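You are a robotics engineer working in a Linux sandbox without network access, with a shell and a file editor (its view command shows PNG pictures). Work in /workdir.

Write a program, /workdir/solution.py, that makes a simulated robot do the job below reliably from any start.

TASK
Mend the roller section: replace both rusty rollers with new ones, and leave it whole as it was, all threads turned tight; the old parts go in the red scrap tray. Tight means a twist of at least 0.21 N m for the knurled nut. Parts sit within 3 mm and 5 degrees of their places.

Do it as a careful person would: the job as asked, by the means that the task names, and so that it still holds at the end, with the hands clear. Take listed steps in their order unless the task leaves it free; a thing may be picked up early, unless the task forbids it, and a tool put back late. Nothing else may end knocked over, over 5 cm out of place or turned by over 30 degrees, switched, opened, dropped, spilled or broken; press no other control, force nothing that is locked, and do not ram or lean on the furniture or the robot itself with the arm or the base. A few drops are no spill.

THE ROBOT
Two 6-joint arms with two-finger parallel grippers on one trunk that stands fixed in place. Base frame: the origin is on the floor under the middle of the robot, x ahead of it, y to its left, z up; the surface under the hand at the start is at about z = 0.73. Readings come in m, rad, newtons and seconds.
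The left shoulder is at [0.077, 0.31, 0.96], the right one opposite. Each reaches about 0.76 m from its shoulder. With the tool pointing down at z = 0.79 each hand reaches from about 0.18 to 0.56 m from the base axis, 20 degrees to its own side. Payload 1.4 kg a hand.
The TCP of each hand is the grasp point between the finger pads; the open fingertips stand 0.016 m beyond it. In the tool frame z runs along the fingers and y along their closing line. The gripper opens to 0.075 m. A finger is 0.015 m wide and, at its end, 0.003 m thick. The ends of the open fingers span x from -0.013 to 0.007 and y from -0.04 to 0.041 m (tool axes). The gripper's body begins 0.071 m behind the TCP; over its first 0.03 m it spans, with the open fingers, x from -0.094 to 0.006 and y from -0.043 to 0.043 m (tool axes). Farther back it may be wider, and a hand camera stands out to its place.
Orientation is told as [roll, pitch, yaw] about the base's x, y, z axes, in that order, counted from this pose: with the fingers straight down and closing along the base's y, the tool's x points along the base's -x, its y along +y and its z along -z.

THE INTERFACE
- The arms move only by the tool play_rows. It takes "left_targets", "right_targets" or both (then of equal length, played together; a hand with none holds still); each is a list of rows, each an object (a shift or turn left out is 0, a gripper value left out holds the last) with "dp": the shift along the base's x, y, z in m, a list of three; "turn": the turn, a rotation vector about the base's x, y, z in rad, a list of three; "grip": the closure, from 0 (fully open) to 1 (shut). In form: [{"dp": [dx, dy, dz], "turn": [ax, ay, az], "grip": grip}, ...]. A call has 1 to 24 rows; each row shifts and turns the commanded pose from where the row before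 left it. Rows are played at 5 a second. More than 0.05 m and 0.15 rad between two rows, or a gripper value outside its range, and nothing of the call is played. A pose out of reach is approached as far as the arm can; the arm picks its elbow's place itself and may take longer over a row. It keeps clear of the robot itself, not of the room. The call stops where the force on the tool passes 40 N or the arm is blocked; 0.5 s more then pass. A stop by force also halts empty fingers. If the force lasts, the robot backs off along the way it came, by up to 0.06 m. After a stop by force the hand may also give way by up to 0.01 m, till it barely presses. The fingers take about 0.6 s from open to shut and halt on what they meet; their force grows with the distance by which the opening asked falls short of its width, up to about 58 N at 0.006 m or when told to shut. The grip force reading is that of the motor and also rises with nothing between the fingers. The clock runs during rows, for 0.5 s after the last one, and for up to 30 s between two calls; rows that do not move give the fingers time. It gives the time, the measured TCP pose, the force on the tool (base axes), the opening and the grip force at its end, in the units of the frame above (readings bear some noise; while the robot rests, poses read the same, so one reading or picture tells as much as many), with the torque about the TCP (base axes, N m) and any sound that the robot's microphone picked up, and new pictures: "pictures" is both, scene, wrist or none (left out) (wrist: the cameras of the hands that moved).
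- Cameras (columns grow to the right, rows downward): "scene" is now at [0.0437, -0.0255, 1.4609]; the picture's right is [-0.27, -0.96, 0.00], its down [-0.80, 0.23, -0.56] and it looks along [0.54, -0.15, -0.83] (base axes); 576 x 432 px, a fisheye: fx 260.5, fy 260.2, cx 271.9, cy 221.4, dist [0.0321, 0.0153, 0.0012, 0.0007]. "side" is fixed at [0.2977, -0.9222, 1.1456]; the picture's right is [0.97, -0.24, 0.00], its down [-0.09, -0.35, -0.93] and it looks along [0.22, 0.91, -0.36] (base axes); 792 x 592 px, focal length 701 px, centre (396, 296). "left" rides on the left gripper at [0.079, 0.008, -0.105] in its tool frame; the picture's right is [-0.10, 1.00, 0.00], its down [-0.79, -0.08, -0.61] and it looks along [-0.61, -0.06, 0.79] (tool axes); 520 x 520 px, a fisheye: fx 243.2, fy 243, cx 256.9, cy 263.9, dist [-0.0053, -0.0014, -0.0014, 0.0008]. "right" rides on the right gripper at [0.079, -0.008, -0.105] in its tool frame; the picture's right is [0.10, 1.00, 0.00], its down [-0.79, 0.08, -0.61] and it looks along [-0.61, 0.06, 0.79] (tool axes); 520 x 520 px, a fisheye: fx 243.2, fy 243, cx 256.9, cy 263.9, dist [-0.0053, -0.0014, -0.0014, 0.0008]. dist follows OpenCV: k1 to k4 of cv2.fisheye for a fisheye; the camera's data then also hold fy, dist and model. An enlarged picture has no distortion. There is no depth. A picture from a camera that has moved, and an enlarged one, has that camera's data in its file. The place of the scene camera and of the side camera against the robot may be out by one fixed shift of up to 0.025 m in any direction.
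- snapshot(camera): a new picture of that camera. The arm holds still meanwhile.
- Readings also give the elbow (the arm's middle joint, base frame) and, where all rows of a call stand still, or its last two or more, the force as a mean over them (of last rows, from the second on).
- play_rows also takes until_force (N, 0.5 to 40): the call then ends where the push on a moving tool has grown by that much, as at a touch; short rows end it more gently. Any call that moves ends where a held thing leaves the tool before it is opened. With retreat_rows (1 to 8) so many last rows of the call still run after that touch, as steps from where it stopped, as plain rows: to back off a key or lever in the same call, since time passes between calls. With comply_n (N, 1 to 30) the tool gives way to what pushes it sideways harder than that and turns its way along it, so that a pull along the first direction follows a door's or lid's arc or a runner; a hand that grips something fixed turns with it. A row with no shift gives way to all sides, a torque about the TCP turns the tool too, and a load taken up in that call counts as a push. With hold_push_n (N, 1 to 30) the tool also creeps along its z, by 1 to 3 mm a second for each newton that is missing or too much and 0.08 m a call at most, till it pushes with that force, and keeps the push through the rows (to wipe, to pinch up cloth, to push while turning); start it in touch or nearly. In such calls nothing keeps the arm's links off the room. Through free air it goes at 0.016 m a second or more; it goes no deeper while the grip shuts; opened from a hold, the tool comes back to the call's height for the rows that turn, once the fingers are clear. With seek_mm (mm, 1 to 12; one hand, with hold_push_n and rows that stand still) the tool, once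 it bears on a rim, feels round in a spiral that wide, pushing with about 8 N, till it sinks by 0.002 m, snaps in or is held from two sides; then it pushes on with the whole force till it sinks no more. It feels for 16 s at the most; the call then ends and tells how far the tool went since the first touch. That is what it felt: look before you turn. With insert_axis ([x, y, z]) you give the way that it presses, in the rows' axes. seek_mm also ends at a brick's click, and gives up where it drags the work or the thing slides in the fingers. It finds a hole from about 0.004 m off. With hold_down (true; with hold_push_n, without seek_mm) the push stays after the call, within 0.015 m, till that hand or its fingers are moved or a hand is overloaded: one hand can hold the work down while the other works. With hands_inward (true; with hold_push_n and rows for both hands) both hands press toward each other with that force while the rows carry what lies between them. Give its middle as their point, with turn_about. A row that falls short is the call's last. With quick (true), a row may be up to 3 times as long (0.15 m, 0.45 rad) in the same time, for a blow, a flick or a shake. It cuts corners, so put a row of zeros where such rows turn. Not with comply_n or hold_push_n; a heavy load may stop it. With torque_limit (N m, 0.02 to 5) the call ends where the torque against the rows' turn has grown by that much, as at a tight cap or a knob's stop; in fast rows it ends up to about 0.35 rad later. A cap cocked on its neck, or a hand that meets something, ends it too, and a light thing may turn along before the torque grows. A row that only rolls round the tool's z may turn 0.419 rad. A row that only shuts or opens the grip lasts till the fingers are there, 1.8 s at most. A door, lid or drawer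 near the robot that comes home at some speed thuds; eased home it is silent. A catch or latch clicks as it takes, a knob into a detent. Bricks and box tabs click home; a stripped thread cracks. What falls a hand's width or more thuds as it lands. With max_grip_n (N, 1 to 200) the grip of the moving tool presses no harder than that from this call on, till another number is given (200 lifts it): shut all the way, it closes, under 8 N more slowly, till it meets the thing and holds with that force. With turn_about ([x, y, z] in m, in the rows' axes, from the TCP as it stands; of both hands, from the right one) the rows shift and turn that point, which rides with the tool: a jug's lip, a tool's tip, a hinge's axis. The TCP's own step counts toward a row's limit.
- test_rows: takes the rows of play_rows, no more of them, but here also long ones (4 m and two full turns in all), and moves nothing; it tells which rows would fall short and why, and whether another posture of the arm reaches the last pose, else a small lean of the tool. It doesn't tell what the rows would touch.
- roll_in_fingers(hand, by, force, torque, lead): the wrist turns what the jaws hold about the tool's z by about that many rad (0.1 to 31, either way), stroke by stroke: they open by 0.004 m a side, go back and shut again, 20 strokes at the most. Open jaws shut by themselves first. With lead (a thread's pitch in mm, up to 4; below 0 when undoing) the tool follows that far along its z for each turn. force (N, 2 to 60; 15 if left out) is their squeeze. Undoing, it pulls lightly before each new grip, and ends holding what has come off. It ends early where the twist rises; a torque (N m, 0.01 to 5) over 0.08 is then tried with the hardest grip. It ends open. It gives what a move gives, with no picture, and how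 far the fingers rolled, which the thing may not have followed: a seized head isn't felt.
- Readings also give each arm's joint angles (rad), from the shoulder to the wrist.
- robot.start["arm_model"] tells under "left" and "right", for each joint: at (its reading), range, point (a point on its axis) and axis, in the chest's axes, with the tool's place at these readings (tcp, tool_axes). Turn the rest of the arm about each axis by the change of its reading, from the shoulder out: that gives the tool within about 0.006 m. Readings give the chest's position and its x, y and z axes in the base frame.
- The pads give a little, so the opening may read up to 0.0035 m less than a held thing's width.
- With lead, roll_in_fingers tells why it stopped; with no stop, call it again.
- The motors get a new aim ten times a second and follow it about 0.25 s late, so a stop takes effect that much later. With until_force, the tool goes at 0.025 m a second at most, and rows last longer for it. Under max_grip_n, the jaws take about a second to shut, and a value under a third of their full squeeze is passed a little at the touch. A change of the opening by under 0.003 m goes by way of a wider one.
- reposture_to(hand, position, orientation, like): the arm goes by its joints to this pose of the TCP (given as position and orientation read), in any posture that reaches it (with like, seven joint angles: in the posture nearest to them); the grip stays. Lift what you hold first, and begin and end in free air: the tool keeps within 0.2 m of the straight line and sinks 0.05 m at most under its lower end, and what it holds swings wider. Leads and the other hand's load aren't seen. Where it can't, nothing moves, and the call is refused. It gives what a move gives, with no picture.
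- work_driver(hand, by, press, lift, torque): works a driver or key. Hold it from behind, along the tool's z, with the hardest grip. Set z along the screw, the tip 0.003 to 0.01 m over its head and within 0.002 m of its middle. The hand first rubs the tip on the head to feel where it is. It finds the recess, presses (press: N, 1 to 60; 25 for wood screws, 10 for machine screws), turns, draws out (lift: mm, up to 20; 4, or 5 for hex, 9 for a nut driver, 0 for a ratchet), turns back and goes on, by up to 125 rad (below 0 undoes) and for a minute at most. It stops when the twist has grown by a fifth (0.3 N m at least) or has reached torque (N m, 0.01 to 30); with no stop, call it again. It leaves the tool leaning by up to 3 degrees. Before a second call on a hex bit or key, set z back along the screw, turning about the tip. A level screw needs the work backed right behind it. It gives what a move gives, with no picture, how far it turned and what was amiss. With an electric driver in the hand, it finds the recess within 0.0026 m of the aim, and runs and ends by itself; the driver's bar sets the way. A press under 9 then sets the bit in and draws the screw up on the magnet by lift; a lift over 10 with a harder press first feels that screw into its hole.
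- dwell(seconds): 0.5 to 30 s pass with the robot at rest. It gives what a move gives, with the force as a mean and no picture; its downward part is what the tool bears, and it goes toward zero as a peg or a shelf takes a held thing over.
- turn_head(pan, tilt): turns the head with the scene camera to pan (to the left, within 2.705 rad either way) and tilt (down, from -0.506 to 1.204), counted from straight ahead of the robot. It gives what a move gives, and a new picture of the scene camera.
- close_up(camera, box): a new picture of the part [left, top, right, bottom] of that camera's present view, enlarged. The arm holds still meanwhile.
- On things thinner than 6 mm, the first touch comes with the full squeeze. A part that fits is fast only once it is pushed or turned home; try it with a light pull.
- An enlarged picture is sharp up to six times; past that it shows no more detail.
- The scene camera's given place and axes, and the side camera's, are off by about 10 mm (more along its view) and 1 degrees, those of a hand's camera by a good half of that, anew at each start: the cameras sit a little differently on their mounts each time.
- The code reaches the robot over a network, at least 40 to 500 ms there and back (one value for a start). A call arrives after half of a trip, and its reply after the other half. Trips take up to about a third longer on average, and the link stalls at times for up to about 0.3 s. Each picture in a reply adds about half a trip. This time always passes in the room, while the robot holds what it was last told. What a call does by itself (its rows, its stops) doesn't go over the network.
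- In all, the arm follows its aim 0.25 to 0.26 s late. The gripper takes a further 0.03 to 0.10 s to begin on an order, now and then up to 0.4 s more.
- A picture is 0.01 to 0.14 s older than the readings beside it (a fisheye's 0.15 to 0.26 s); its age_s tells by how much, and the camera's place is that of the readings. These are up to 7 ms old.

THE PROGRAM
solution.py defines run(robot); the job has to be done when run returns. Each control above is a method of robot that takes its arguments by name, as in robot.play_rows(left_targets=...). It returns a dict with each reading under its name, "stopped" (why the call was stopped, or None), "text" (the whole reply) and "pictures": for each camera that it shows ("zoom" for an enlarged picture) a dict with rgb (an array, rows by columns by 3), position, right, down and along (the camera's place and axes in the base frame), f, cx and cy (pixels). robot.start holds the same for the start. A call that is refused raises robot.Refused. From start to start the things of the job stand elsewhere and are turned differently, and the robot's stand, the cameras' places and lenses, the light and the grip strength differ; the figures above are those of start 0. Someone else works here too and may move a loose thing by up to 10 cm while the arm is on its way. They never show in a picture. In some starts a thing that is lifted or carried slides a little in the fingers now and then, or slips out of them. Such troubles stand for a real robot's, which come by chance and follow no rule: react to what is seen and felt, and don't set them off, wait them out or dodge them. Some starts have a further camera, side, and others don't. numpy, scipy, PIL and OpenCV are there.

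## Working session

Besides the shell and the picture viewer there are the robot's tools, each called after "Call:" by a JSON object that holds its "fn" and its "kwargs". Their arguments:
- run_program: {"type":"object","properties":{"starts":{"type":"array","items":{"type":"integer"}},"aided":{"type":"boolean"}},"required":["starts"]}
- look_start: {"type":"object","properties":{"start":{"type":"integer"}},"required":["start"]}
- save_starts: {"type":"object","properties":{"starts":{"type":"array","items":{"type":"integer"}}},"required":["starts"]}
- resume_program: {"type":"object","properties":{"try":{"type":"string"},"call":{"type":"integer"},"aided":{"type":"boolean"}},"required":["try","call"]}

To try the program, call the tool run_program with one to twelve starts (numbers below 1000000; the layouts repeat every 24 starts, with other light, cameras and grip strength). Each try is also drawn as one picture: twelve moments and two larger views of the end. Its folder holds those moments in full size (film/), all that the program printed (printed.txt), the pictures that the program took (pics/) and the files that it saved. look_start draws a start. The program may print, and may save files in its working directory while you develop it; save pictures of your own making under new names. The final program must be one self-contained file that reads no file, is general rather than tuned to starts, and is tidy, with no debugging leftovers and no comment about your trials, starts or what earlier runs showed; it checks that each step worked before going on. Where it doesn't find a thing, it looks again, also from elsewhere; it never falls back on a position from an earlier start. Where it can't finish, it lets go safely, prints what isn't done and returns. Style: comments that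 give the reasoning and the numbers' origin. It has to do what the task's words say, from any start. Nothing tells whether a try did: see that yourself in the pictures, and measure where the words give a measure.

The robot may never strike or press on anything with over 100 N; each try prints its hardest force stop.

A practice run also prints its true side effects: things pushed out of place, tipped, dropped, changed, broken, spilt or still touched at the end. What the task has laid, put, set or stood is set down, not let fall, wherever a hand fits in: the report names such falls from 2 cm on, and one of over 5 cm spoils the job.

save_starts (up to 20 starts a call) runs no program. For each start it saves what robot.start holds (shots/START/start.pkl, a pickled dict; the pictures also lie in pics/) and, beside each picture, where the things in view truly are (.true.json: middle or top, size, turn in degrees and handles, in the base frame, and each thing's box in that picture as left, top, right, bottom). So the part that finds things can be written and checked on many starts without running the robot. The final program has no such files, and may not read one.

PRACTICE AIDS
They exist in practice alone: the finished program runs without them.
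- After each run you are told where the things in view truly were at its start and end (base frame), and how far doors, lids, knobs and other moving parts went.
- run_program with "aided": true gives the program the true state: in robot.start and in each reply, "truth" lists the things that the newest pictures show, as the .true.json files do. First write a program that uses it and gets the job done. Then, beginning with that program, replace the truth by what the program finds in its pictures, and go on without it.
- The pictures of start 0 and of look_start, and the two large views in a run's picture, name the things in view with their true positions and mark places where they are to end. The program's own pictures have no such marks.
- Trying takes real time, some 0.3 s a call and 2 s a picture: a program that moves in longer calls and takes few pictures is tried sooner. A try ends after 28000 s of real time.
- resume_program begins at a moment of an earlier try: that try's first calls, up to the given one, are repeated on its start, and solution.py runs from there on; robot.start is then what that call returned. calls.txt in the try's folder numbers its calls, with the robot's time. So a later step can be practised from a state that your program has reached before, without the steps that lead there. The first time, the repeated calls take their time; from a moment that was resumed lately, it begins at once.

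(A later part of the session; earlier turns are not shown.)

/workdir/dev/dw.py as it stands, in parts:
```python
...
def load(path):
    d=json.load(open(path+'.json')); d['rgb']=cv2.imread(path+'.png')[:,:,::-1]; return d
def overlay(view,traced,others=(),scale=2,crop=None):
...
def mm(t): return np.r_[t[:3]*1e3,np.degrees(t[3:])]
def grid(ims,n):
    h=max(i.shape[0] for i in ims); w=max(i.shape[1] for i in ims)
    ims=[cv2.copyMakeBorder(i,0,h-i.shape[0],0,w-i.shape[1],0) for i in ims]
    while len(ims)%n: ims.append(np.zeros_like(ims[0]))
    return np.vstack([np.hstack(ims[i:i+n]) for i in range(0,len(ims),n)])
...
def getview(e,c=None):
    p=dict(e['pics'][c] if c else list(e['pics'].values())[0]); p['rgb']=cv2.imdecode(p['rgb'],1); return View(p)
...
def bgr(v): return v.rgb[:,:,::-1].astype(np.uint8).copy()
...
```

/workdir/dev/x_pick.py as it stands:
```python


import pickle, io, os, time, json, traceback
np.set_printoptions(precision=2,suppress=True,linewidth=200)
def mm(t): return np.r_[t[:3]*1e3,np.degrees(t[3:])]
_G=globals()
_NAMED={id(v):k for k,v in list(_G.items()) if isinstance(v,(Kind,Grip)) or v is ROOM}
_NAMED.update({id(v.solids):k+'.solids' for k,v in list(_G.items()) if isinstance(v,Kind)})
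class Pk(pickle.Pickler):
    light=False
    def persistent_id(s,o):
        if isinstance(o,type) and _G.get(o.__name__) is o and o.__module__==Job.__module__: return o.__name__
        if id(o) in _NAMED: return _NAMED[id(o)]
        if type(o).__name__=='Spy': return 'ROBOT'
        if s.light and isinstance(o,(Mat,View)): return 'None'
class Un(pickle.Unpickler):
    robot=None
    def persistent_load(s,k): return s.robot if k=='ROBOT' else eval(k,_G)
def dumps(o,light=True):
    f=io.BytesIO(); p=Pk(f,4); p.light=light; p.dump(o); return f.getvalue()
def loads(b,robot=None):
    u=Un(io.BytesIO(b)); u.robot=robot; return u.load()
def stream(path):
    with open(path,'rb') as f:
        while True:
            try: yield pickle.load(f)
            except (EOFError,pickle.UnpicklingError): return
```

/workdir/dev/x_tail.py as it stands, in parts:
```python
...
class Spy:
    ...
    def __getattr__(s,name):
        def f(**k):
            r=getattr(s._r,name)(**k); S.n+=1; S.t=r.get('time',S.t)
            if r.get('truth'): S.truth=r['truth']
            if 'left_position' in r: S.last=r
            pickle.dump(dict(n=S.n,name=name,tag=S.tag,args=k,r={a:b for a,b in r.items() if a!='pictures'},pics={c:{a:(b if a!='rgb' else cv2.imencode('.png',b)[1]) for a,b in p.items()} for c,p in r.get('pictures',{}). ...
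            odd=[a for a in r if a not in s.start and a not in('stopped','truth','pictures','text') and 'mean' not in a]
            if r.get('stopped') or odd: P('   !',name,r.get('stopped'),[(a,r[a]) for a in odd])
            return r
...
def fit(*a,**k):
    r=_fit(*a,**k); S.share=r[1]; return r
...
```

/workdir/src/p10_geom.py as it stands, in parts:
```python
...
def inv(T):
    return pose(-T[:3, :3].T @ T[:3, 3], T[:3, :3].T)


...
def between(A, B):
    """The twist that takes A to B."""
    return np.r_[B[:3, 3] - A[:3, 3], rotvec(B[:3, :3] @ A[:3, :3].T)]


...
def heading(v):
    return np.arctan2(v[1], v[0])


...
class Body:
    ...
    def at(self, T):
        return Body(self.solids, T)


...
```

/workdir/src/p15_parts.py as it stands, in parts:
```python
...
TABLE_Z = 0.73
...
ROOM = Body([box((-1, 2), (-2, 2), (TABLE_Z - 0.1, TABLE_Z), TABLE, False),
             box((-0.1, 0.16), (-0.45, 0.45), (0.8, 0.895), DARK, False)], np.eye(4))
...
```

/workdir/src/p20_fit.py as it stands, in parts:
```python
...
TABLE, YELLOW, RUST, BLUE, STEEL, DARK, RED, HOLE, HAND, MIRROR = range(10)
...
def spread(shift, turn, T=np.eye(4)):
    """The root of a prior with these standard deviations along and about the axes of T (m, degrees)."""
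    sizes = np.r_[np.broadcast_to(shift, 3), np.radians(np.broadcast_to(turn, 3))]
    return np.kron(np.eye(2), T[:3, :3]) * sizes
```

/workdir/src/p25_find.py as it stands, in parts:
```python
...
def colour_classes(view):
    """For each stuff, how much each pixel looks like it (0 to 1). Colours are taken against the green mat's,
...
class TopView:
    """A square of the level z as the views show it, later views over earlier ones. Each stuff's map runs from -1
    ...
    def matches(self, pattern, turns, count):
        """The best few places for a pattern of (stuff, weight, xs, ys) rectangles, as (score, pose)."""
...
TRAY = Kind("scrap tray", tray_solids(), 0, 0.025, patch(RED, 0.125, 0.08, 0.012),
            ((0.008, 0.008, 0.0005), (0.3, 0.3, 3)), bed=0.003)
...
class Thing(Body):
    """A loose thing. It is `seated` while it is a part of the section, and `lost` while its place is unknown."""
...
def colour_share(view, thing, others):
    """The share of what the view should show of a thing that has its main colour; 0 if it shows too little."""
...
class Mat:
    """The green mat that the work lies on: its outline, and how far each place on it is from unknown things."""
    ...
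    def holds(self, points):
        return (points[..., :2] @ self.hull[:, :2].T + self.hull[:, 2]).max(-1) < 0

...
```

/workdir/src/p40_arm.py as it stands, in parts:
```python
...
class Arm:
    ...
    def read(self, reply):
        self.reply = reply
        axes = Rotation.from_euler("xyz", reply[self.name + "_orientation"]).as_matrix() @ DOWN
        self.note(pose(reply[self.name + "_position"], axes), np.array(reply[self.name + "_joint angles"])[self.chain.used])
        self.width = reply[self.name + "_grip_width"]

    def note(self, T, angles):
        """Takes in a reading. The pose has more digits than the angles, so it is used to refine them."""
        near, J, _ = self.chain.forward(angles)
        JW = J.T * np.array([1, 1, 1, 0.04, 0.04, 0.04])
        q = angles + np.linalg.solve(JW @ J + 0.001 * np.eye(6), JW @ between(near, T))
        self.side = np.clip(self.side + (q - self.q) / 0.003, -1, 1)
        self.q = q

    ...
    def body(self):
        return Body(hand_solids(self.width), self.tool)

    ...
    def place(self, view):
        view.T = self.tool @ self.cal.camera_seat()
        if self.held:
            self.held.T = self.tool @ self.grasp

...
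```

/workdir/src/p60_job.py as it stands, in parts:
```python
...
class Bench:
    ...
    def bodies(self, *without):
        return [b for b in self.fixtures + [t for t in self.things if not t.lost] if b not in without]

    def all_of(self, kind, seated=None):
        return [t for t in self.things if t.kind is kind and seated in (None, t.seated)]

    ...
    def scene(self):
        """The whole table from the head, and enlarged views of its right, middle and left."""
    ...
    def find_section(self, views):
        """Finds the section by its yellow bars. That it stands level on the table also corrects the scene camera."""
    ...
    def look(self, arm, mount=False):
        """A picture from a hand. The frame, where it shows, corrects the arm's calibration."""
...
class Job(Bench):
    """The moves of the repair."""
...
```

```bash
cd /workdir; sed -i "s/odd=\[a for a in r if a not in s.start and/odd=[a for a in r if a not in s.start and 'allow a turn' not in a and 'of its own' not in a and a!='taken' and/" dev/x_tail.py
cat > dev/o.sh <<'E'
#!/bin/bash
# o.sh run from to
grep -v -e "allow a turn about the tool's z of\", \[[-0-9., ]*\])\]$" -e "'taken'" -e "of its own" /workdir/runs/$1/out.txt | awk -v a=${2:-0} -v b=${3:-9999} '{n=substr($1,2)+0; if (substr($1,1,1)!="[" || (n>=a && n<=b)) print}' | cut -c1-175
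E
chmod +x dev/o.sh; dev/o.sh 010_start1 93
```

```text
[94 298]   look r placed 0.75 [ 0.8 -1.4 -0.4 -0.1 -0.  -0.1]
[94 298]   locate nut 0.89 [ -9.8 216.   14.4 -60.8   0. ] moved [ 0.8  0.2 -0.9  0.  -0.  -0. ] err [0.2 0.  4.4] yaw 0.0 tilt(true) 0.0
[94 298] STEP 9 park bar cpu 24
[94 298]  plan bar[r off-1 p-12 t0]
[96 304]   look r placed 0.79 [ 0.7  0.2  0.1 -0.1 -0.3 -0. ]
[99 312]  reach True [-1.2  0.7 -1.3  0.   0.4  0. ]
[102 316]   look r placed 0.98 [-0.1 -1.  -0.2 -0.2 -0.  -0. ]
[102 316]   grasp bar 0.75 w 15.8 [-90.8   2.3 105.9  89.9   0.8] slid [-1.8 -0.2 -1.2  1.8 -0.4  0.4] err [ 0.2  0.3 -0.1] yaw 89.9 tilt(true) 1.0
[104 320]   look r placed 0.92 [-0.3 -1.8 -0.4 -0.3  0.3  0. ]
[104 320]   grasp bar 0.90 w 15.8 [-149.2   12.8   50.2  -89.7   -0.1] slid [-0.1  0.1  0.3 -0.6  0.1 -0.1] err [-0.2  0.8  0.2] yaw -89.7 tilt(true) 1.0
[106 325]  lower [-0.   1.3 -0.2  0.3  0.3  0.2] F [0.9, 1.9, 7.9]
[109 329]   look r placed 0.92 [ 0.2 -1.   0.2 -0.1 -0.  -0. ]
[109 329]   locate bar 0.78 [-149.6   13.     8.1  -89.6    0.2] moved [-2.3 -1.6 -0.8 -0.   0.1  0.2] err [-0.6 -0.  -0.9] yaw -89.6 tilt(true) 0.0
[109 329] STEP 10 park bar cpu 29
[109 329]  plan bar[r off-5 p12 t0]
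[111 336]   look r placed 0.87 [-0.9 -0.8  0.2 -0.1  0.1  0. ]
[115 346]  reach True [ 1.7 -0.6 -0.1  0.1 -0.1 -0.2]
[118 350]   look r placed 0.65 [-0.1 -0.4 -0.1 -0.   0.  -0. ]
[118 350]   grasp bar 0.93 w 15.7 [ 94.1   0.8  99.  -90.    0.2] slid [-1.5 -0.8  0.   0.7 -0.3 -0.2] err [0.1 0.8 0. ] yaw -90.0 tilt(true) 0.0
[120 356]   look r placed 0.93 [-0.7 -0.2  0.3 -0.1  0.  -0. ]
[120 356]   grasp bar 0.92 w 15.7 [141.6 -17.2  51.3 -90.   -0.1] slid [ 0.1  0.  -0.1  0.   0.1 -0. ] err [-0.4 -0.2 -0.7] yaw -90.0 tilt(true) 1.0
[122 361]  lower [-0.7 -0.3 -0.6  0.   0.2 -0.1] F [-6.6, 0.5, 2.5]
[125 364]   look r placed 0.90 [ 0.1 -0.4 -0.3 -0.1 -0.   0. ]
[125 364]   locate bar 0.77 [141.6 -16.7   8.3  89.9   0.2] moved [-0.4 -0.  -0.1  0.2  0.1 -0. ] err [-0.4 -0.7 -0.7] yaw 89.9 tilt(true) 0.0
[125 364] STEP 11 scrap rusty roller cpu 34
[128 374]   look r placed 0.75 [ 0.5 -0.3  0.3  0.  -0.1 -0. ]
[129 374]   look r placed 0.75 [-0.2 -0.1  0.1  0.  -0.   0. ]
[129 374]   locate scrap tray 0.41 [ -72.  -382.7    0.1  -90.     0. ] moved [-2.7 -1.   0.   0.  -0.  -0. ] 
[129 374]  plan rusty roller[r off-3 p-0 t-0]
[131 382]   look r placed 0.93 [-0.3  0.2 -0.   0.   0.   0. ]
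[133 388]  reach True [ 0.2  0.4  0.3 -0.1 -0.3  0. ]
[136 392]   look r placed 0.90 [ 0.7 -0.2  0.  -0.  -0.1  0. ]
[136 392]   grasp rusty roller 0.59 w 39.1 [ -1.9 -33.8  89.5   0.   -0.4] slid [ 3.7  0.3 -0.7  0.   0.9  0.1] err [-3.9  0.2 -0.5] yaw 0.0 tilt(true) 1.0
[138 398]   look r unplaced 0.00 [ 0.9 -0.7 -0.  -0.  -0.1 -0.1]
[138 398]   grasp rusty roller 0.65 w 39.1 [-100.1 -391.1   66.8  -89.9    0.6] slid [-4.8  0.  -0.2 -0.  -0.4 -0.3] err [ 1.9 -3.1  1.8] yaw 0.1 tilt(true) 1.0
[140 400]   look r unplaced 0.00 [ 1.  -0.4 -0.1  0.  -0.1 -0. ]
[140 400]   grasp rusty roller 0.65 w 39.1 [-100.3 -382.6   68.1  -89.8   -0.1] slid [ 0.  -0.  -0.1 -0.  -0.   0. ] err [ 0.7 -4.6  2.1] yaw 0.2 tilt(true) 0.0
[142 406] SETBACK the rusty roller did not go down into its place
[145 412]   look r placed 0.89 [-0.   0.2 -0.1  0.1  0.  -0. ]
[146 412]   look r placed 0.89 [-0.1 -0.  -0.   0.   0.   0. ]
[146 412]   locate scrap tray 0.66 [ -26.6 -336.9   -0.    -0.1    0. ] moved [46.9 44.2 -0.1 -0.  -0.  89.8] 
[148 418]   look r placed 0.81 [-0.1 -0.8 -0.7  0.  -0.  -0. ]
[148 418] SETBACK the rusty roller does not show in the fingers as it should
[151 425]   look r placed 0.74 [ 1.1 -0.3  0.7  0.  -0.2 -0.1]
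[152 425]   look r placed 0.75 [ 0.  -0.   0.1  0.  -0.  -0. ]
[152 425]   locate scrap tray 0.65 [ -30.  -337.3   -0.1   -0.    -0. ] moved [-3.4 -0.2 -0.1  0.  -0.   0.1] 
[154 430]   look r placed 0.79 [-0.2 -0.8 -0.7 -0.1  0.   0. ]
[154 430] SETBACK the rusty roller does not show in the fingers as it should
[157 436]   look r placed 0.77 [ 0.6  0.   0.1  0.1 -0.1 -0.1]
[158 436]   look r placed 0.75 [ 0. -0.  0.  0. -0. -0.]
[158 436]   locate scrap tray 0.73 [ -29.8 -337.4   -0.2   -0.1   -0.1] moved [ 0.2 -0.1 -0.1  0.  -0.1 -0.1] 
[160 441]   look r placed 0.84 [-0.2 -0.6 -0.8 -0.   0.1  0. ]
[160 441] SETBACK the rusty roller does not show in the fingers as it should
[163 448]   look r placed 0.74 [ 0.7  0.   0.3  0.1 -0.1 -0. ]
[164 448]   look r placed 0.76 [ 0.  0.  0.  0.  0. -0.]
[164 448]   locate scrap tray 0.72 [ -30.  -337.5   -0.3   -0.2   -0.1] moved [-0.1 -0.1 -0.1  0.  -0.1 -0.1] 
[166 453]   look r placed 0.81 [-0.  -0.8 -0.7 -0.   0.   0. ]
[166 453] SETBACK the rusty roller does not show in the fingers as it should
[169 460]   look r placed 0.76 [ 0.7 -0.1  0.1  0.1 -0.   0. ]
[170 460]   look r placed 0.74 [-0.  0.  0.  0.  0. -0.]
[170 460]   locate scrap tray 0.72 [ -29.8 -337.6   -0.4   -0.1   -0.2] moved [ 0.1 -0.1 -0.1  0.  -0.1  0. ] 
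[172 465]   look r placed 0.83 [-0.1 -0.8 -0.3 -0.  -0.  -0. ]
[172 465] SETBACK the rusty roller does not show in the fingers as it should
[175 472]   look r placed 0.74 [ 0.7 -0.   0.   0.1 -0.  -0. ]
[176 472]   look r placed 0.77 [ 0.   0.  -0.1  0.   0.  -0. ]
[176 472]   locate scrap tray 0.73 [ -30.1 -337.5   -0.5   -0.1   -0.2] moved [-0.2  0.1 -0.1  0.  -0.  -0. ] 
[178 477]   look r placed 0.81 [-0.  -0.7 -0.5 -0.   0.   0. ]
[178 477] SETBACK the rusty roller does not show in the fingers as it should
[181 483]   look r placed 0.75 [ 0.6  0.1 -0.   0.1 -0.  -0.1]
[182 483]   look r placed 0.74 [ 0.  0.  0.  0.  0. -0.]
[182 483]   locate scrap tray 0.76 [ -29.9 -337.6   -0.6   -0.1   -0.3] moved [ 0.1 -0.1 -0.1  0.  -0.1  0. ] 
[184 488]   look r placed 0.81 [ 0.  -0.3 -0.5 -0.   0.  -0.1]
[184 488] SETBACK the rusty roller does not show in the fingers as it should
[185 492] GIVEUP put the rusty rollers in the tray the rusty roller does not show in the fingers as it should
```

```bash
cd /workdir; for k in 0 4 10; do echo == $k; dev/o.sh 010_start$k | grep -v stroke | head -64; done
```

```text
== 0
[0 0] STEP 0 <lambda> cpu 0
[8 12]  frame [499.04 -92.65 730.  ] 0.0 leaflet [array([172.5, -95. ,  -0. ,   3. ,  -0. ])]
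[8 12]    scrap tray [ -27.2 -339.2   -0.    -0.    -0. ] 
[8 12]    cradle [ 26.4 291.    0.1 -35.   -0. ] 
[8 12]    new roller [ 27.  453.7  20.    0.5  -0.6] err [1.  0.7 0. ] yaw 0.5 tilt(true) 0.0
[8 12]    new roller [  7.9 264.1  28.  -34.5   0.9] err [0.9 0.1 0. ] yaw 0.5 tilt(true) 0.0
[8 12] STEP 1 calibrate cpu 11
[11 31]   look l placed 0.89 [ 0.1 -5.7  0.1 -0.8 -1.4 -0.7]
[13 35]   look l placed 0.93 [ 0.7  0.5 -0.3  0.   0.3  0.2]
[15 40]   look l placed 0.90 [ 2.1  0.4 -0.4 -0.1 -0.3 -0.1]
[15 40] STEP 2 calibrate cpu 13
[20 56]   look r placed 0.86 [ 2.2  3.   2.3 -0.3 -2.6  0.6]
[22 59]   look r placed 0.93 [ 0.3 -1.2 -0.3 -0.2 -0.4 -0. ]
[24 65]   look r placed 0.94 [ 0.1 -1.3 -0.7 -0.1 -0.1 -0.3]
[24 65] STEP 3 reserve bar cpu 15
[24 65] STEP 4 reserve bar cpu 17
[24 65] STEP 5 unscrew nut cpu 19
[24 65]  turn[r lean0 win230]
[26 73]   look r placed 0.97 [ 1.1 -0.5 -0.4 -0.1 -0.1 -0. ]
[27 76]  reach True [ 0.1 -0.2  0.1  0.1 -0.2  0.2]
[50 161]   look r placed 0.99 [-0.1  0.2 -0.  -0.1 -0.1  0.2]
[50 161]   grasp nut 0.94 w 26.8 [-95.1  -1.5  99.6 -33.9   0.9] slid [ 1.   0.2 -0.8 -0.  -0.4 -0. ] err [-1.1 -0.5  1.6] yaw 0.0 tilt(true) 1.0
[50 161] STEP 6 park nut cpu 21
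[53 169]   look r placed 0.77 [ 0.1 -0.3 -0.4 -0.   0.1 -0. ]
[53 169]   grasp nut 0.97 w 26.8 [-199.    49.2   27.8  -19.4   -0.3] slid [ 0.3 -0.  -0.5  0.  -0.2 -0. ] err [-1.  -0.8  2.8] yaw 0.0 tilt(true) 2.0
[55 173]  lower [ 1.   0.7 -1.1  0.1 -0.1 -0.4] F [0.7, 0.5, 4.2]
[58 176]   look r placed 0.97 [-0.2 -0.1 -0.1  0.   0.1  0. ]
[58 176]   locate nut 0.74 [-197.5   52.    13.3  -19.3    0. ] moved [-0.7  1.2  0.3  0.   0.   0. ] err [-1.5 -1.   3.3] yaw 0.0 tilt(true) 0.0
[58 176] STEP 7 unscrew nut cpu 22
[58 176]  turn[r lean35 win110]
[60 182]   look r placed 0.90 [-0.3 -2.1 -0.5 -0.2  0.  -0.2]
[64 193]  reach True [ 0.6  1.8 -0.5 -0.  -0.1 -0.1]
[108 367]    ! play_rows stopped in row 14 (right hand): the held thing left the tool; the commanded pose is now the measured one [("right joints allow a turn about the tool's
[108 367] SETBACK stopped in row 14 (right hand): the held thing left the tool; the commanded pose is now the measured one
[110 372]  turn[r lean35 win110]
[112 374]   look r placed 0.97 [-0.1 -0.4 -0.5 -0.1 -0.  -0.1]
[114 380]  reach True [ 0.1 -0.2  1.5  0.1 -0.1 -0.1]
[120 397] SETBACK the fingers lost the nut
[122 402]  turn[r lean35 win110]
[124 406]   look r placed 0.97 [-0.2 -0.3 -0.8 -0.1  0.  -0. ]
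[125 409]  reach True [-1.7 -0.1 -1.  -0.1  0.4 -0. ]
[127 416] SETBACK the fingers lost the nut
[129 420]  turn[r lean35 win110]
[131 424]   look r placed 0.96 [-0.3 -0.4 -0.5 -0.1  0.  -0. ]
[132 427]  reach True [-0.8 -0.2  2.1 -0.  -0.1  0.1]
[134 434] SETBACK the fingers lost the nut
[136 439]  turn[r lean35 win110]
[138 442]   look r placed 0.97 [-0.2 -0.4 -0.6 -0.1 -0.  -0.1]
[141 450] SETBACK the fingers did not get around the nut
[143 455]  turn[r lean35 win110]
[145 457]   look r placed 0.95 [-0.5 -0.2 -0.4 -0.1  0.  -0. ]
[147 462]  reach True [-1.4 -0.3 -1.3 -0.   0.1 -0. ]
[149 466]    ! play_rows stopped in row 6 (right hand): the force on the tool passed its limit at 40 N (the readings are from after the stop); the commanded pose is now the me
[149 466] SETBACK stopped in row 6 (right hand): the force on the tool passed its limit at 40 N (the readings are from after the stop); the commanded pose is now the measured 
[150 468]    ! play_rows None [("right joints allow a turn about the tool's z of", [1.047, -0.349]), ('stops so far', '1, the hardest at 40 N')]
[151 471]    ! play_rows None [("right joints allow a turn about the tool's z of", [1.047, -2.967]), ('stops so far', '1, the hardest at 40 N')]
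[151 471]  turn[r lean35 win110]
[152 474]    ! play_rows None [("right joints allow a turn about the tool's z of", [2.094, -2.094]), ('stops so far', '1, the hardest at 40 N')]
[153 474]   look r placed 0.97 [-0.1 -0.7 -0.  -0.2 -0.  -0.1]
[154 477]    ! play_rows None [("right joints allow a turn about the tool's z of", [2.094, -2.094]), ('stops so far', '1, the hardest at 40 N')]
[154 477]  reach True [-1.3 -0.7 -0.6 -0.4  0.1  0.2]
[155 480]    ! play_rows None [("right joints allow a turn about the tool's z of", [1.047, -0.175]), ('stops so far', '1, the hardest at 40 N')]
[156 484]    ! play_rows None [("right joints allow a turn about the tool's z of", [0.175, -1.047]), ('stops so far', '1, the hardest at 40 N')]
[156 484] SETBACK the fingers lost the nut
== 4
[0 0] STEP 0 <lambda> cpu 0
[9 16]  frame [ 542.01 -131.96  730.  ] 0.1 leaflet [array([185. ,   2.5,   0. ,   9. ,   0. ])]
[9 16]    scrap tray [ -28.1 -333.5   -0.    -0.     0. ] 
[9 16]    cradle [-29.1 320.4   0.4   0.1   0.1] 
[9 16]    new roller [-109.   411.9   20.    17.7   -1.2] err [0.  0.9 0. ] yaw 0.7 tilt(true) 0.0
[9 16]    new roller [-128.3  201.7   20.     3.5   -1.6] err [-0.3  0.7  0. ] yaw 0.5 tilt(true) 0.0
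[9 16] STEP 1 calibrate cpu 11
[12 37]   look l placed 0.82 [-2.6 20.7 -7.   0.3  4.9  1.4]
[14 41]   look l placed 0.95 [ 0.8  1.2 -0.7 -0.   0.3  0.1]
[16 46]   look l placed 0.87 [ 2.3  0.6 -0.5  0.4 -0.   0. ]
[16 46] STEP 2 calibrate cpu 13
[21 62]   look r placed 0.81 [-4.  11.9  3.8 -0.2 -2.8  3.3]
[23 66]   look r placed 0.86 [ 2.  -0.4 -0.2  0.4 -0.3 -0.1]
[25 72]   look r placed 0.98 [-0.8 -0.2 -1.   0.1 -0.1 -0.2]
[25 72] STEP 3 reserve bar cpu 14
[25 72] STEP 4 reserve bar cpu 16
[25 72] STEP 5 unscrew nut cpu 18
[25 72]  turn[r lean0 win235]
[27 80]   look r placed 0.99 [ 0.9  0.  -0.2  0.1 -0.1 -0.1]
[28 83]  reach True [-0.4 -0.6  0.7 -0.   0.  -0. ]
[52 179] SETBACK the fingers lost the nut
[54 184]  turn[r lean0 win235]
[56 189]   look r placed 0.99 [-0.1  0.2 -0.1  0.  -0.   0. ]
[59 198]  reach True [ 0.4  0.8  1.6  0.1 -0.1 -0.1]
[61 205] SETBACK the fingers lost the nut
[63 210]  turn[r lean0 win235]
[65 215]   look r placed 0.99 [ 0.  -0.3 -0.1  0.  -0.   0. ]
[67 221]  reach True [ 0.9  0.7  1.6  0.2 -0.2 -0.1]
[69 229] SETBACK the fingers lost the nut
[71 233]  turn[r lean0 win235]
[73 238]   look r placed 0.98 [ 0.1 -0.3 -0.3 -0.  -0.   0. ]
[75 244]  reach True [ 0.6  0.1  1.4  0.1 -0.2 -0.1]
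[77 252] SETBACK the fingers lost the nut
[79 256]  turn[r lean0 win235]
[81 262]   look r placed 0.98 [ 0.1 -0.2 -0.3  0.  -0.   0. ]
[82 265]  reach True [-1.6 -0.8 -0.4  0.1  0.1  0. ]
[84 272] SETBACK the fingers lost the nut
[86 277]  turn[r lean0 win235]
[88 282]   look r placed 0.99 [ 0.1 -0.1 -0.2  0.   0.   0. ]
[89 286]  reach True [ 0.6 -0.  -2.6 -0.1  0.   0.2]
[91 293] SETBACK the fingers lost the nut
[93 298]  turn[r lean0 win235]
[95 303]   look r placed 0.98 [ 0.1 -0.3 -0.2  0.1 -0.   0.1]
[97 309]  reach True [-0.2  0.4  1.2  0.1 -0.1  0.1]
[99 316] SETBACK the fingers lost the nut
[101 321]  turn[r lean0 win235]
[103 326]   look r placed 0.99 [-0.  -0.4  0.1  0.  -0.   0. ]
[104 330]  reach True [ 1.4  0.4  2.3  0.3 -0.4  0.1]
[106 337] SETBACK the fingers lost the nut
[108 342] GIVEUP take the nuts off the fingers lost the nut
== 10
[0 0] STEP 0 <lambda> cpu 0
[8 15]  frame [452.26 390.42 730.  ] 45.7 leaflet [array([220.2, -37.6,  -0. ,   6. ,  -0. ])]
[8 15]    scrap tray [ -27.8 -336.5    0.    -0.    -0. ] 
[8 15]    cradle [-29.3 320.5   0.3  -0.    0.1] err [ 0.   0.5 -9.7] yaw -0.0 tilt(true) 0.0
[8 15]    new roller [-156.5  102.8   20.   -82.9   -2. ] err [0.1 0.6 0. ] yaw -0.9 tilt(true) 0.0
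[8 15]    new roller LOST err [  0.4 -35.  -44. ] yaw 0.0 tilt(true) 0.0
[8 15] STEP 1 calibrate cpu 14
[11 38]   look r placed 0.69 [ 15.  -14.5 -13.4  -4.5   0.2   1. ]
[13 44]   look r placed 0.88 [-2.4 -7.6  5.7 -1.5 -0.4 -0.8]
[15 51]   look r placed 0.95 [ 0.8 -0.1 -0.3  0.3  0.1 -0.2]
[15 51] STEP 2 calibrate cpu 20
[19 68]   look l placed 0.81 [ 2.2 -2.5  1.3  2.3 -0.2 -5.9]
[21 73]   look l placed 0.88 [-2.   0.  -1.7  0.1  0.7 -0. ]
[23 78]   look l placed 0.92 [ 0.7  1.3 -0.1  0.1 -0.2  0.1]
[23 78] STEP 3 reserve bar cpu 24
[23 78] STEP 4 reserve bar cpu 25
[23 78] STEP 5 unscrew nut cpu 27
[23 78]  turn[l lean0 win235]
[25 86]   look l placed 0.86 [-0.5  0.2 -1.  -0.1  0.1 -0. ]
[28 95]  reach True [-0.5 -0.4 -0.4 -0.1  0.1 -0. ]
[51 182]   look l placed 0.92 [-0.2 -1.4 -0.8  0.   0.1 -0.1]
[51 182]   grasp nut 1.00 w 27.8 [-93.8   1.2 105.2  72.8  -1.5] slid [-2.4  0.   0.2 -0.   0.2 -0. ] err [-0.1  0.1  3.2] yaw 0.0 tilt(true) 1.0
[51 182] STEP 6 park nut cpu 29
[54 192]   look l placed 0.86 [ 0.3  0.1  0.5  0.   0.1 -0.1]
[54 192] SETBACK the nut does not show in the fingers as it should
[57 198]   look l placed 0.92 [ 0.  -0.4  0.3 -0.   0.1  0. ]
[57 198] SETBACK the nut does not show in the fingers as it should
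[60 204]   look l placed 0.86 [-0.8 -0.4 -0.2  0.   0.1 -0.1]
[60 204] SETBACK the nut does not show in the fingers as it should
[63 210]   look l placed 0.86 [-0.7 -0.2 -0.1  0.   0.  -0.1]
[63 210] SETBACK the nut does not show in the fingers as it should
[66 216]   look l placed 0.87 [-0.9 -0.5  0.1  0.   0.  -0.1]
[66 216] SETBACK the nut does not show in the fingers as it should
[69 222]   look l placed 0.93 [-0.6 -0.2  0.2  0.   0.1 -0.1]
[69 222] SETBACK the nut does not show in the fingers as it should
[72 228]   look l placed 0.90 [-0.8 -0.2 -0.2  0.   0.1 -0.1]
[72 228] SETBACK the nut does not show in the fingers as it should
[75 234]   look l placed 0.94 [-0.6 -0.3  0.1  0.   0.1  0. ]
[75 234] SETBACK the nut does not show in the fingers as it should
[76 237] GIVEUP take the nuts off the nut does not show in the fingers as it should
```

```bash
cd /workdir; dev/o.sh 010_start4 28 52 | grep stroke; dev/o.sh 010_start0 28 108 | grep stroke; dev/o.sh 010_start10 28 52 | grep stroke
cat >> dev/dw.py <<'E'
exec(open('/workdir/dev/x_pick.py').read())
def calls(run): return {c['n']:c for c in stream(f'/workdir/runs/{run}/calls.pkl')}
def states(run): return list(stream(f'/workdir/runs/{run}/states.pkl'))
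def look_at(run,n,what=None):
    """job, arm and placed view of picture call n"""
    C=calls(run); st=[s for s in states(run) if (s['n']==n-1 and s['what']=='look' if what is None else s['n']==n and s['what']==what)][0]
    job=loads(st['job']); arm=[a for a in job.arms if a.name==st['arm']][0]; v=getview(C[n])
    if what is None:
        arm.look=lambda: (arm.note(v.T@inv(arm.cal.mount),arm.q),arm.place(v),v)[2]
        job.look(arm)
    else: arm.place(v)
    return job,arm,v
E
python3 - <<'E'
exec(open('/workdir/dev/dw.py').read())
for r,a,b in (('010_start4',44,53),('010_start0',102,109)):
  C=calls(r)
  for n in range(a,b):
    c=C[n]; q=c['r']
    if c['name']=='play_rows': print(n,len(c['args']['right_targets']),q['right_position'],q['right_contact_force'],q['right_grip_width'],q['right_gripper_force'],q['text'][-90:] if 'sound' in q['text'] else '')
E
```

```text
[30 91]   stroke 0.65 w 29.0 G 25.4 Tz -0.08 F [4.3, 2.1, -1.3] at [-0.1 -1.8 -4.2]
[32 99]   stroke 0.65 w 28.6 G 20.4 Tz -0.07 F [3.5, 1.8, 0.3] at [-1.1 -1.3 -2.6]
[34 108]   stroke 0.65 w 27.6 G 14.8 Tz -0.07 F [4.0, 4.6, 0.4] at [-0.8 -1.3 -1.3]
[36 116]   stroke 0.65 w 28.1 G 18.9 Tz -0.05 F [2.9, 3.2, -0.7] at [-1.  -1.5 -0.7]
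[38 125]   stroke 0.65 w 28.9 G 20.5 Tz -0.05 F [4.7, 2.4, -0.7] at [-1.1 -1.7 -0.6]
[40 134]   stroke 0.65 w 29.2 G 26.5 Tz -0.07 F [3.5, 2.6, 0.3] at [ 0.  -2.   1.5]
[42 142]   stroke 0.65 w 28.8 G 20.0 Tz -0.06 F [3.9, 3.0, 0.0] at [-1.  -1.2  2.9]
[44 151]   stroke 0.65 w 27.3 G 14.5 Tz -0.09 F [2.5, 3.5, 0.8] at [-0.7 -1.7  2.4]
[46 159]   stroke 0.65 w 28.0 G 18.7 Tz -0.07 F [4.1, 2.5, 0.1] at [-0.2 -1.8  4.5]
[48 168]   stroke 0.65 w 29.0 G 21.0 Tz -0.06 F [3.0, 2.7, 0.3] at [-0.5 -1.8  4.2]
[29 84]   stroke 0.64 w 29.0 G 22.8 Tz -0.07 F [2.2, 2.6, -0.1] at [ 0.5 -0.8 -0.8]
[31 92]   stroke 0.64 w 29.1 G 22.3 Tz -0.02 F [2.4, 3.0, -0.2] at [ 0.9 -1.2  0.4]
[33 100]   stroke 0.64 w 29.2 G 22.5 Tz -0.08 F [3.2, 3.2, -0.3] at [ 0.7 -0.8  1.6]
[35 108]   stroke 0.64 w 28.3 G 22.1 Tz -0.04 F [2.4, 3.7, -0.5] at [ 0.7 -0.9  2.9]
[37 116]   stroke 0.64 w 27.3 G 14.0 Tz -0.03 F [0.9, 3.6, -0.7] at [ 0.7 -1.1  3.2]
[39 125]   stroke 0.64 w 27.5 G 15.0 Tz -0.01 F [2.5, 3.1, 0.5] at [ 0.1 -0.8  3.6]
[41 133]   stroke 0.64 w 27.5 G 13.1 Tz -0.04 F [2.5, 3.1, -0.3] at [-0.8  0.   4. ]
[43 141]   stroke 0.64 w 27.4 G 13.1 Tz -0.07 F [2.2, 3.8, 0.2] at [-0.5 -0.3  4.4]
[45 150]   stroke 0.64 w 27.3 G 12.9 Tz -0.03 F [1.9, 3.4, 1.4] at [-1.   0.   5.8]
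[47 158]   stroke 0.64 w 27.6 G 12.3 Tz -0.02 F [1.9, 3.4, 0.3] at [-0.9 -0.5  5.3]
[66 200]   stroke 0.31 w 28.3 G 20.8 Tz 0.0 F [-5.6, -0.9, 0.5] at [-0.4  4.2  2.8]
[68 208]   stroke 0.31 w 28.7 G 21.2 Tz -0.04 F [-2.4, 0.1, 0.0] at [0.1 3.9 6.1]
[70 216]   stroke 0.31 w 27.4 G 14.9 Tz 0.02 F [1.0, 0.5, 2.9] at [0.7 1.9 4.3]
[72 224]   stroke 0.31 w 29.1 G 26.8 Tz 0.0 F [-3.9, 0.0, -0.2] at [0.4 2.9 1.7]
[74 233]   stroke 0.31 w 27.4 G 9.5 Tz -0.03 F [-5.3, 0.5, -1.0] at [-2.3  1.8 -1.1]
[76 241]   stroke 0.31 w 28.7 G 27.6 Tz -0.05 F [-0.7, 0.4, 0.8] at [-0.7  3.   6.5]
[78 249]   stroke 0.31 w 27.6 G 9.9 Tz -0.06 F [-2.8, 0.6, 0.7] at [1.4 2.8 6.9]
[80 258]   stroke 0.31 w 28.9 G 25.3 Tz 0.0 F [-8.9, -2.6, 0.5] at [-2.4  1.8  3. ]
[82 266]   stroke 0.31 w 27.5 G 9.1 Tz -0.05 F [-2.0, 0.9, 1.1] at [0.5 3.4 9. ]
[84 274]   stroke 0.31 w 29.1 G 27.5 Tz -0.01 F [-1.1, -0.3, 0.6] at [0.4 1.  5.7]
[86 282]   stroke 0.31 w 27.4 G 7.8 Tz -0.05 F [-1.3, 0.8, 1.9] at [ 1.3  3.4 10.4]
[88 291]   stroke 0.31 w 29.1 G 22.3 Tz -0.02 F [-2.4, 0.1, 1.6] at [1.4 3.6 9.9]
[90 299]   stroke 0.31 w 27.7 G 10.0 Tz -0.05 F [-2.4, 0.2, 1.3] at [ 1.   1.7 10.4]
[92 308]   stroke 0.31 w 28.8 G 21.8 Tz -0.04 F [-4.3, 0.1, 0.5] at [-0.   2.7 11.5]
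[94 316]   stroke 0.31 w 27.7 G 9.8 Tz -0.04 F [-1.3, 0.0, 1.4] at [-1.1  3.   9.2]
[96 324]   stroke 0.31 w 28.9 G 26.7 Tz -0.1 F [-8.1, -1.3, -0.5] at [-0.8  1.6  7.2]
[98 332]   stroke 0.31 w 27.5 G 9.0 Tz -0.07 F [-4.7, -1.0, 0.1] at [-1.1  3.2 10.8]
[100 341]   stroke 0.31 w 29.0 G 27.7 Tz -0.01 F [1.9, 0.8, 4.1] at [0.4 2.  9.8]
[102 349]   stroke 0.31 w 27.9 G 8.9 Tz -0.09 F [-6.9, -2.8, -0.6] at [-0.5  1.6  7.6]
[104 357]   stroke 0.31 w 28.9 G 26.2 Tz -0.01 F [-3.8, -1.9, 1.9] at [ 0.5  3.1 14.8]
[30 102]   stroke 0.65 w 27.6 G 7.9 Tz -0.08 F [3.5, 1.5, -0.2] at [-0.1  0.3  1.9]
[32 110]   stroke 0.65 w 28.4 G 13.7 Tz -0.02 F [3.2, 3.0, 0.2] at [-0.1 -0.1  2.7]
[34 119]   stroke 0.65 w 29.1 G 20.1 Tz -0.08 F [3.8, 2.7, 0.1] at [0.1 0.3 3.5]
[36 127]   stroke 0.65 w 28.8 G 19.8 Tz -0.1 F [1.5, 2.5, 0.6] at [0.  0.  4.3]
[38 136]   stroke 0.65 w 28.0 G 10.9 Tz -0.06 F [2.1, 1.2, -0.4] at [0.3 0.3 6.1]
[40 144]   stroke 0.65 w 27.2 G 7.6 Tz -0.06 F [2.3, 1.1, 0.2] at [-0.   0.4  5.9]
[42 153]   stroke 0.65 w 28.3 G 13.8 Tz -0.09 F [1.8, 0.7, 0.6] at [ 0.7 -0.7  7.2]
[44 162]   stroke 0.65 w 29.1 G 20.2 Tz -0.1 F [2.5, 0.1, -0.3] at [ 1.2 -1.8  7.1]
[46 170]   stroke 0.65 w 29.2 G 20.3 Tz -0.05 F [3.6, -0.1, -0.7] at [ 1.9 -2.6  8. ]
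[48 179]   stroke 0.65 w 28.1 G 13.7 Tz -0.07 F [2.9, 1.3, -0.9] at [ 1.1 -2.   8.4]
44 18 [0.4535, -0.1508, 0.8219] [2.5, 3.5, 0.8] 0.0273 14.5 
45 17 [0.4537, -0.1414, 0.8223] [4.0, 0.0, -0.9] 0.0523 0.0 
46 18 [0.4541, -0.1512, 0.8241] [4.1, 2.5, 0.1] 0.028 18.7 
47 17 [0.4546, -0.1421, 0.8226] [4.1, 1.0, -0.9] 0.052 0.1 
48 18 [0.4537, -0.1508, 0.8237] [3.0, 2.7, 0.3] 0.029 21.0 
49 6 [0.4527, -0.1511, 0.8346] [-1.0, 0.5, -3.1] 0.029 20.2 
50 1 [0.4586, -0.1476, 0.8273] [-1.1, 0.1, 3.2] 0.0292 20.8 
51 17 [0.4553, -0.1405, 0.8242] [4.2, 0.7, -0.2] 0.052 0.0 
52 18 [0.4535, -0.1505, 0.824] [2.5, 2.0, -0.2] 0.026 0.1 
102 18 [0.5875, -0.1013, 0.8247] [-6.9, -2.8, -0.6] 0.0279 8.9 
103 17 [0.5834, -0.0878, 0.8264] [-4.4, -2.1, 0.5] 0.0512 0.0 
104 18 [0.5886, -0.0999, 0.8317] [-3.8, -1.9, 1.9] 0.0289 26.2 
105 6 [0.5884, -0.0971, 0.8414] [-1.3, 0.2, -0.4] 0.0289 26.6 
106 1 [0.588, -0.0978, 0.8327] [4.2, 0.2, -0.3] 0.0289 26.3 
107 17 [0.5837, -0.0876, 0.8273] [-3.9, -3.1, 0.3] 0.0518 0.0 
108 18 [0.5886, -0.0926, 0.826] [1.2, -0.6, 4.0] 0.0282 14.6 
```

View /workdir/runs/010_start1/film.png

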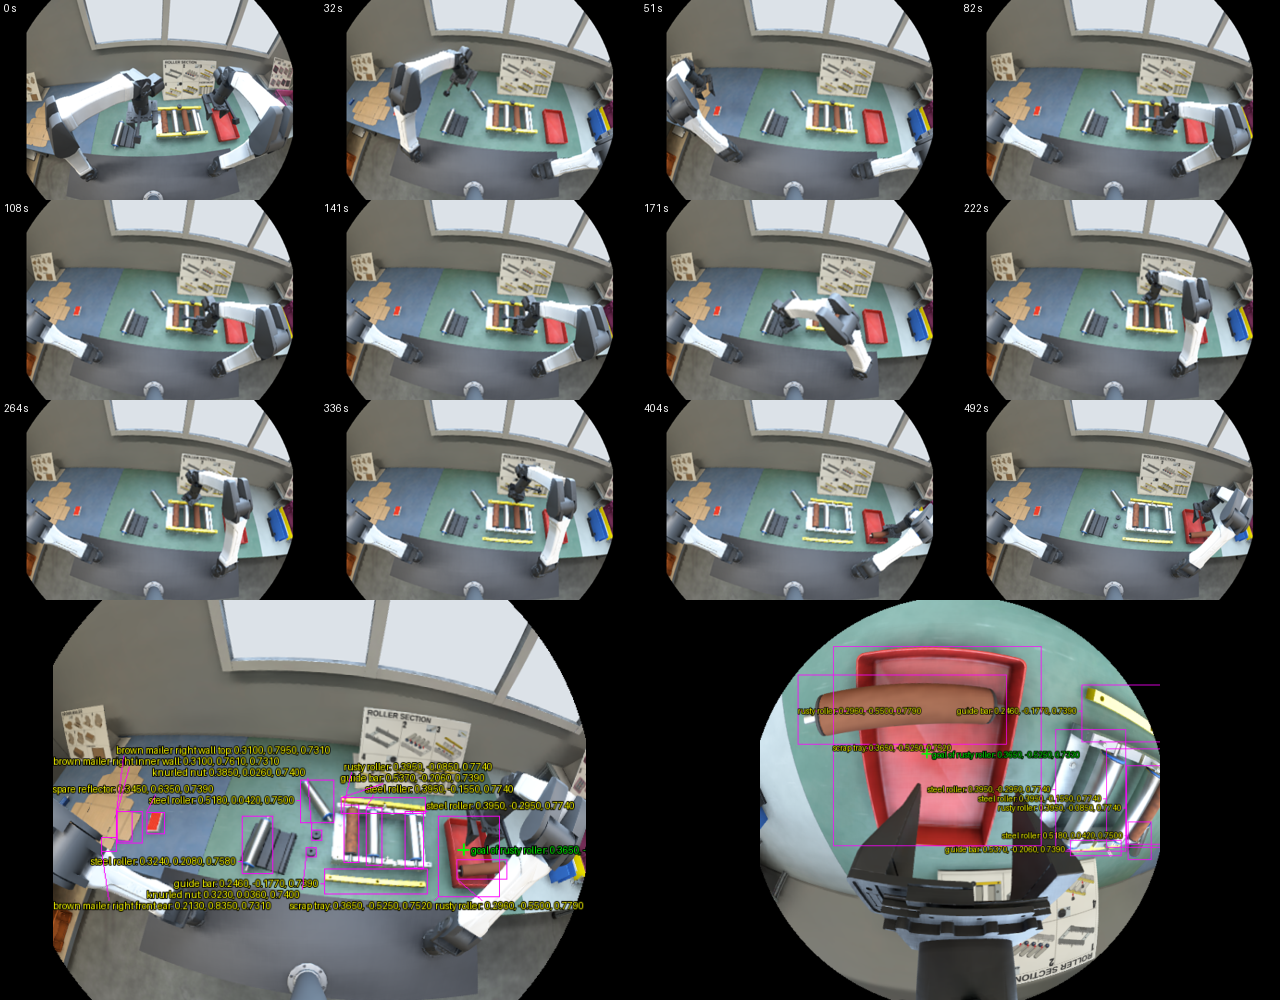

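```bash
cd /workdir; python3 - <<'E'
exec(open('/workdir/dev/dw.py').read())
C=calls('010_start1')
v=getview(C[5]); cc=colour_classes(v)
ims=[bgr(v),cv2.cvtColor((cc[RED]*255).astype(np.uint8),cv2.COLOR_GRAY2BGR)]
ims=[cv2.resize(i,(520,int(i.shape[0]*520/i.shape[1]))) for i in ims]
for n in (51,54):
    job,arm,v=look_at('010_start10',n); t=arm.held
    root = spread(*t.kind.grip.slide, arm.tool); others=[arm.body(),*job.bodies(t,ROOM)]
    m,sh,_=fit(v,[t],others,t.T[:3,3],root); print(sh,colour_share(v,t.at(m@t.T),others),mm(between(t.T,m@t.T)))
    ims.append(overlay(v,[t.at(m@t.T)],others,3,(170,190,343,330)))
cv2.imwrite('tmp/a.png',grid(ims,2))
E
```

```text
1.0 0.52703416 [-1.15  2.11 -0.3  -0.47 -0.25 -0.  ]
1.0 0.2730799 [ 0.17 -0.49 -0.61  0.48 -0.03  0.  ]
```

View /workdir/tmp/a.png

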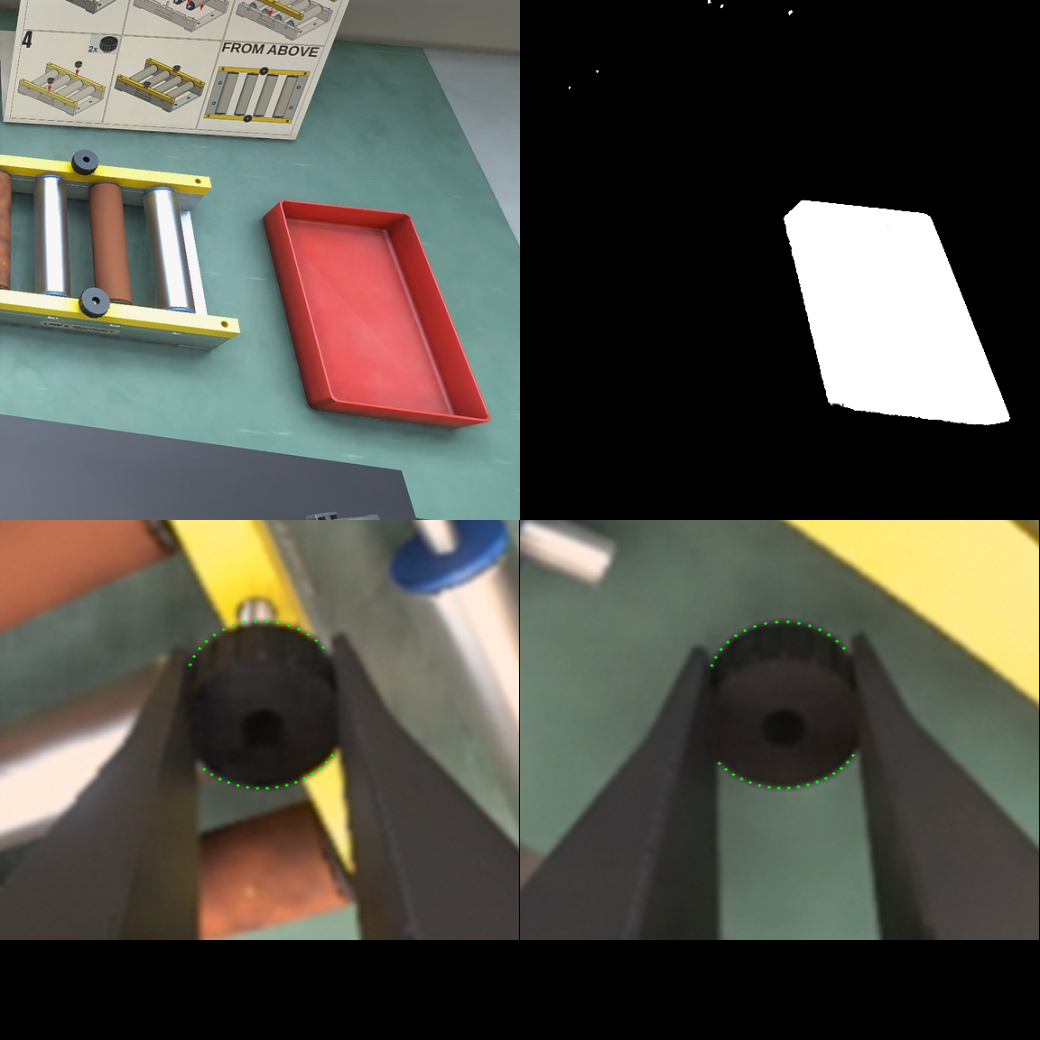

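```bash
cd /workdir; cat > dev/replay.py <<'E'
# a robot that replays the calls of an earlier run, for the survey
class Replay:
    def __init__(s,run,k):
        s.C=calls(run); s.n=0; s.start=pickle.load(open(f'/workdir/shots/{k%24}/start.pkl','rb'))
    def __getattr__(s,name):
        def f(**k):
            s.n+=1
            while s.C[s.n]['name']!=name: s.n+=1
            c=s.C[s.n]; return {**c['r'],'pictures':{a:{**p,'rgb':cv2.imdecode(p['rgb'],1)} for a,p in c['pics'].items()}}
        return f
E
python3 - <<'E'
exec(open('/workdir/dev/dw.py').read()); exec(open('/workdir/dev/replay.py').read())
j=Job(Replay('010_start1',1)); j.out=[]
views=j.scene(); j.find_section(views); j.mat=Mat(views,j.MIDDLE,j.HALF)
top=TopView(views,TABLE_Z+TRAY.level,j.MIDDLE,j.HALF,j.bodies(ROOM)); ims=[]
for sc,T in top.matches(TRAY.pattern,TRAY.turns,3):
    T[2,3]=TABLE_Z; t=Thing(TRAY,T); v=views[1]
    root = np.hstack([spread(*t.kind.doubt, t.T), spread((0.003, 0.003, 0.0005), 0)[:, :3]])
    m,sh,_=fit(v,[t],j.bodies(ROOM),T[:3,3],root); print(sc,(inv(j.frame.T)@T)[:2,3],np.degrees(heading(T[:3,0])),sh,j.mat.holds(T[:3,3]),mm(between(T,m@T)))
    ims.append(overlay(v,[t.at(m@T)],[],1))
job,arm,v=look_at('010_start1',183-1)
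ims[2]=overlay(v,job.all_of(TRAY),[arm.body()],2,(60,0,420,380))
cv2.imwrite('tmp/a.png',grid([ims[0],ims[2]],2))
E
```

```text
0.81851 [-0.03 -0.33] 0.0 0.3967391304347826 True [ 1.82 -1.99 -0.02  0.01 -0.02 -0.77]
0.5211117 [-0.03 -0.3 ] 12.0 0.23369565217391305 True [ -0.97 -29.29   0.29  -0.02  -0.06 -10.03]
0.4301312 [-0.07 -0.37] 84.0 0.42276422764227645 True [  3.29 -16.67   0.08   0.03   0.02   4.13]
```

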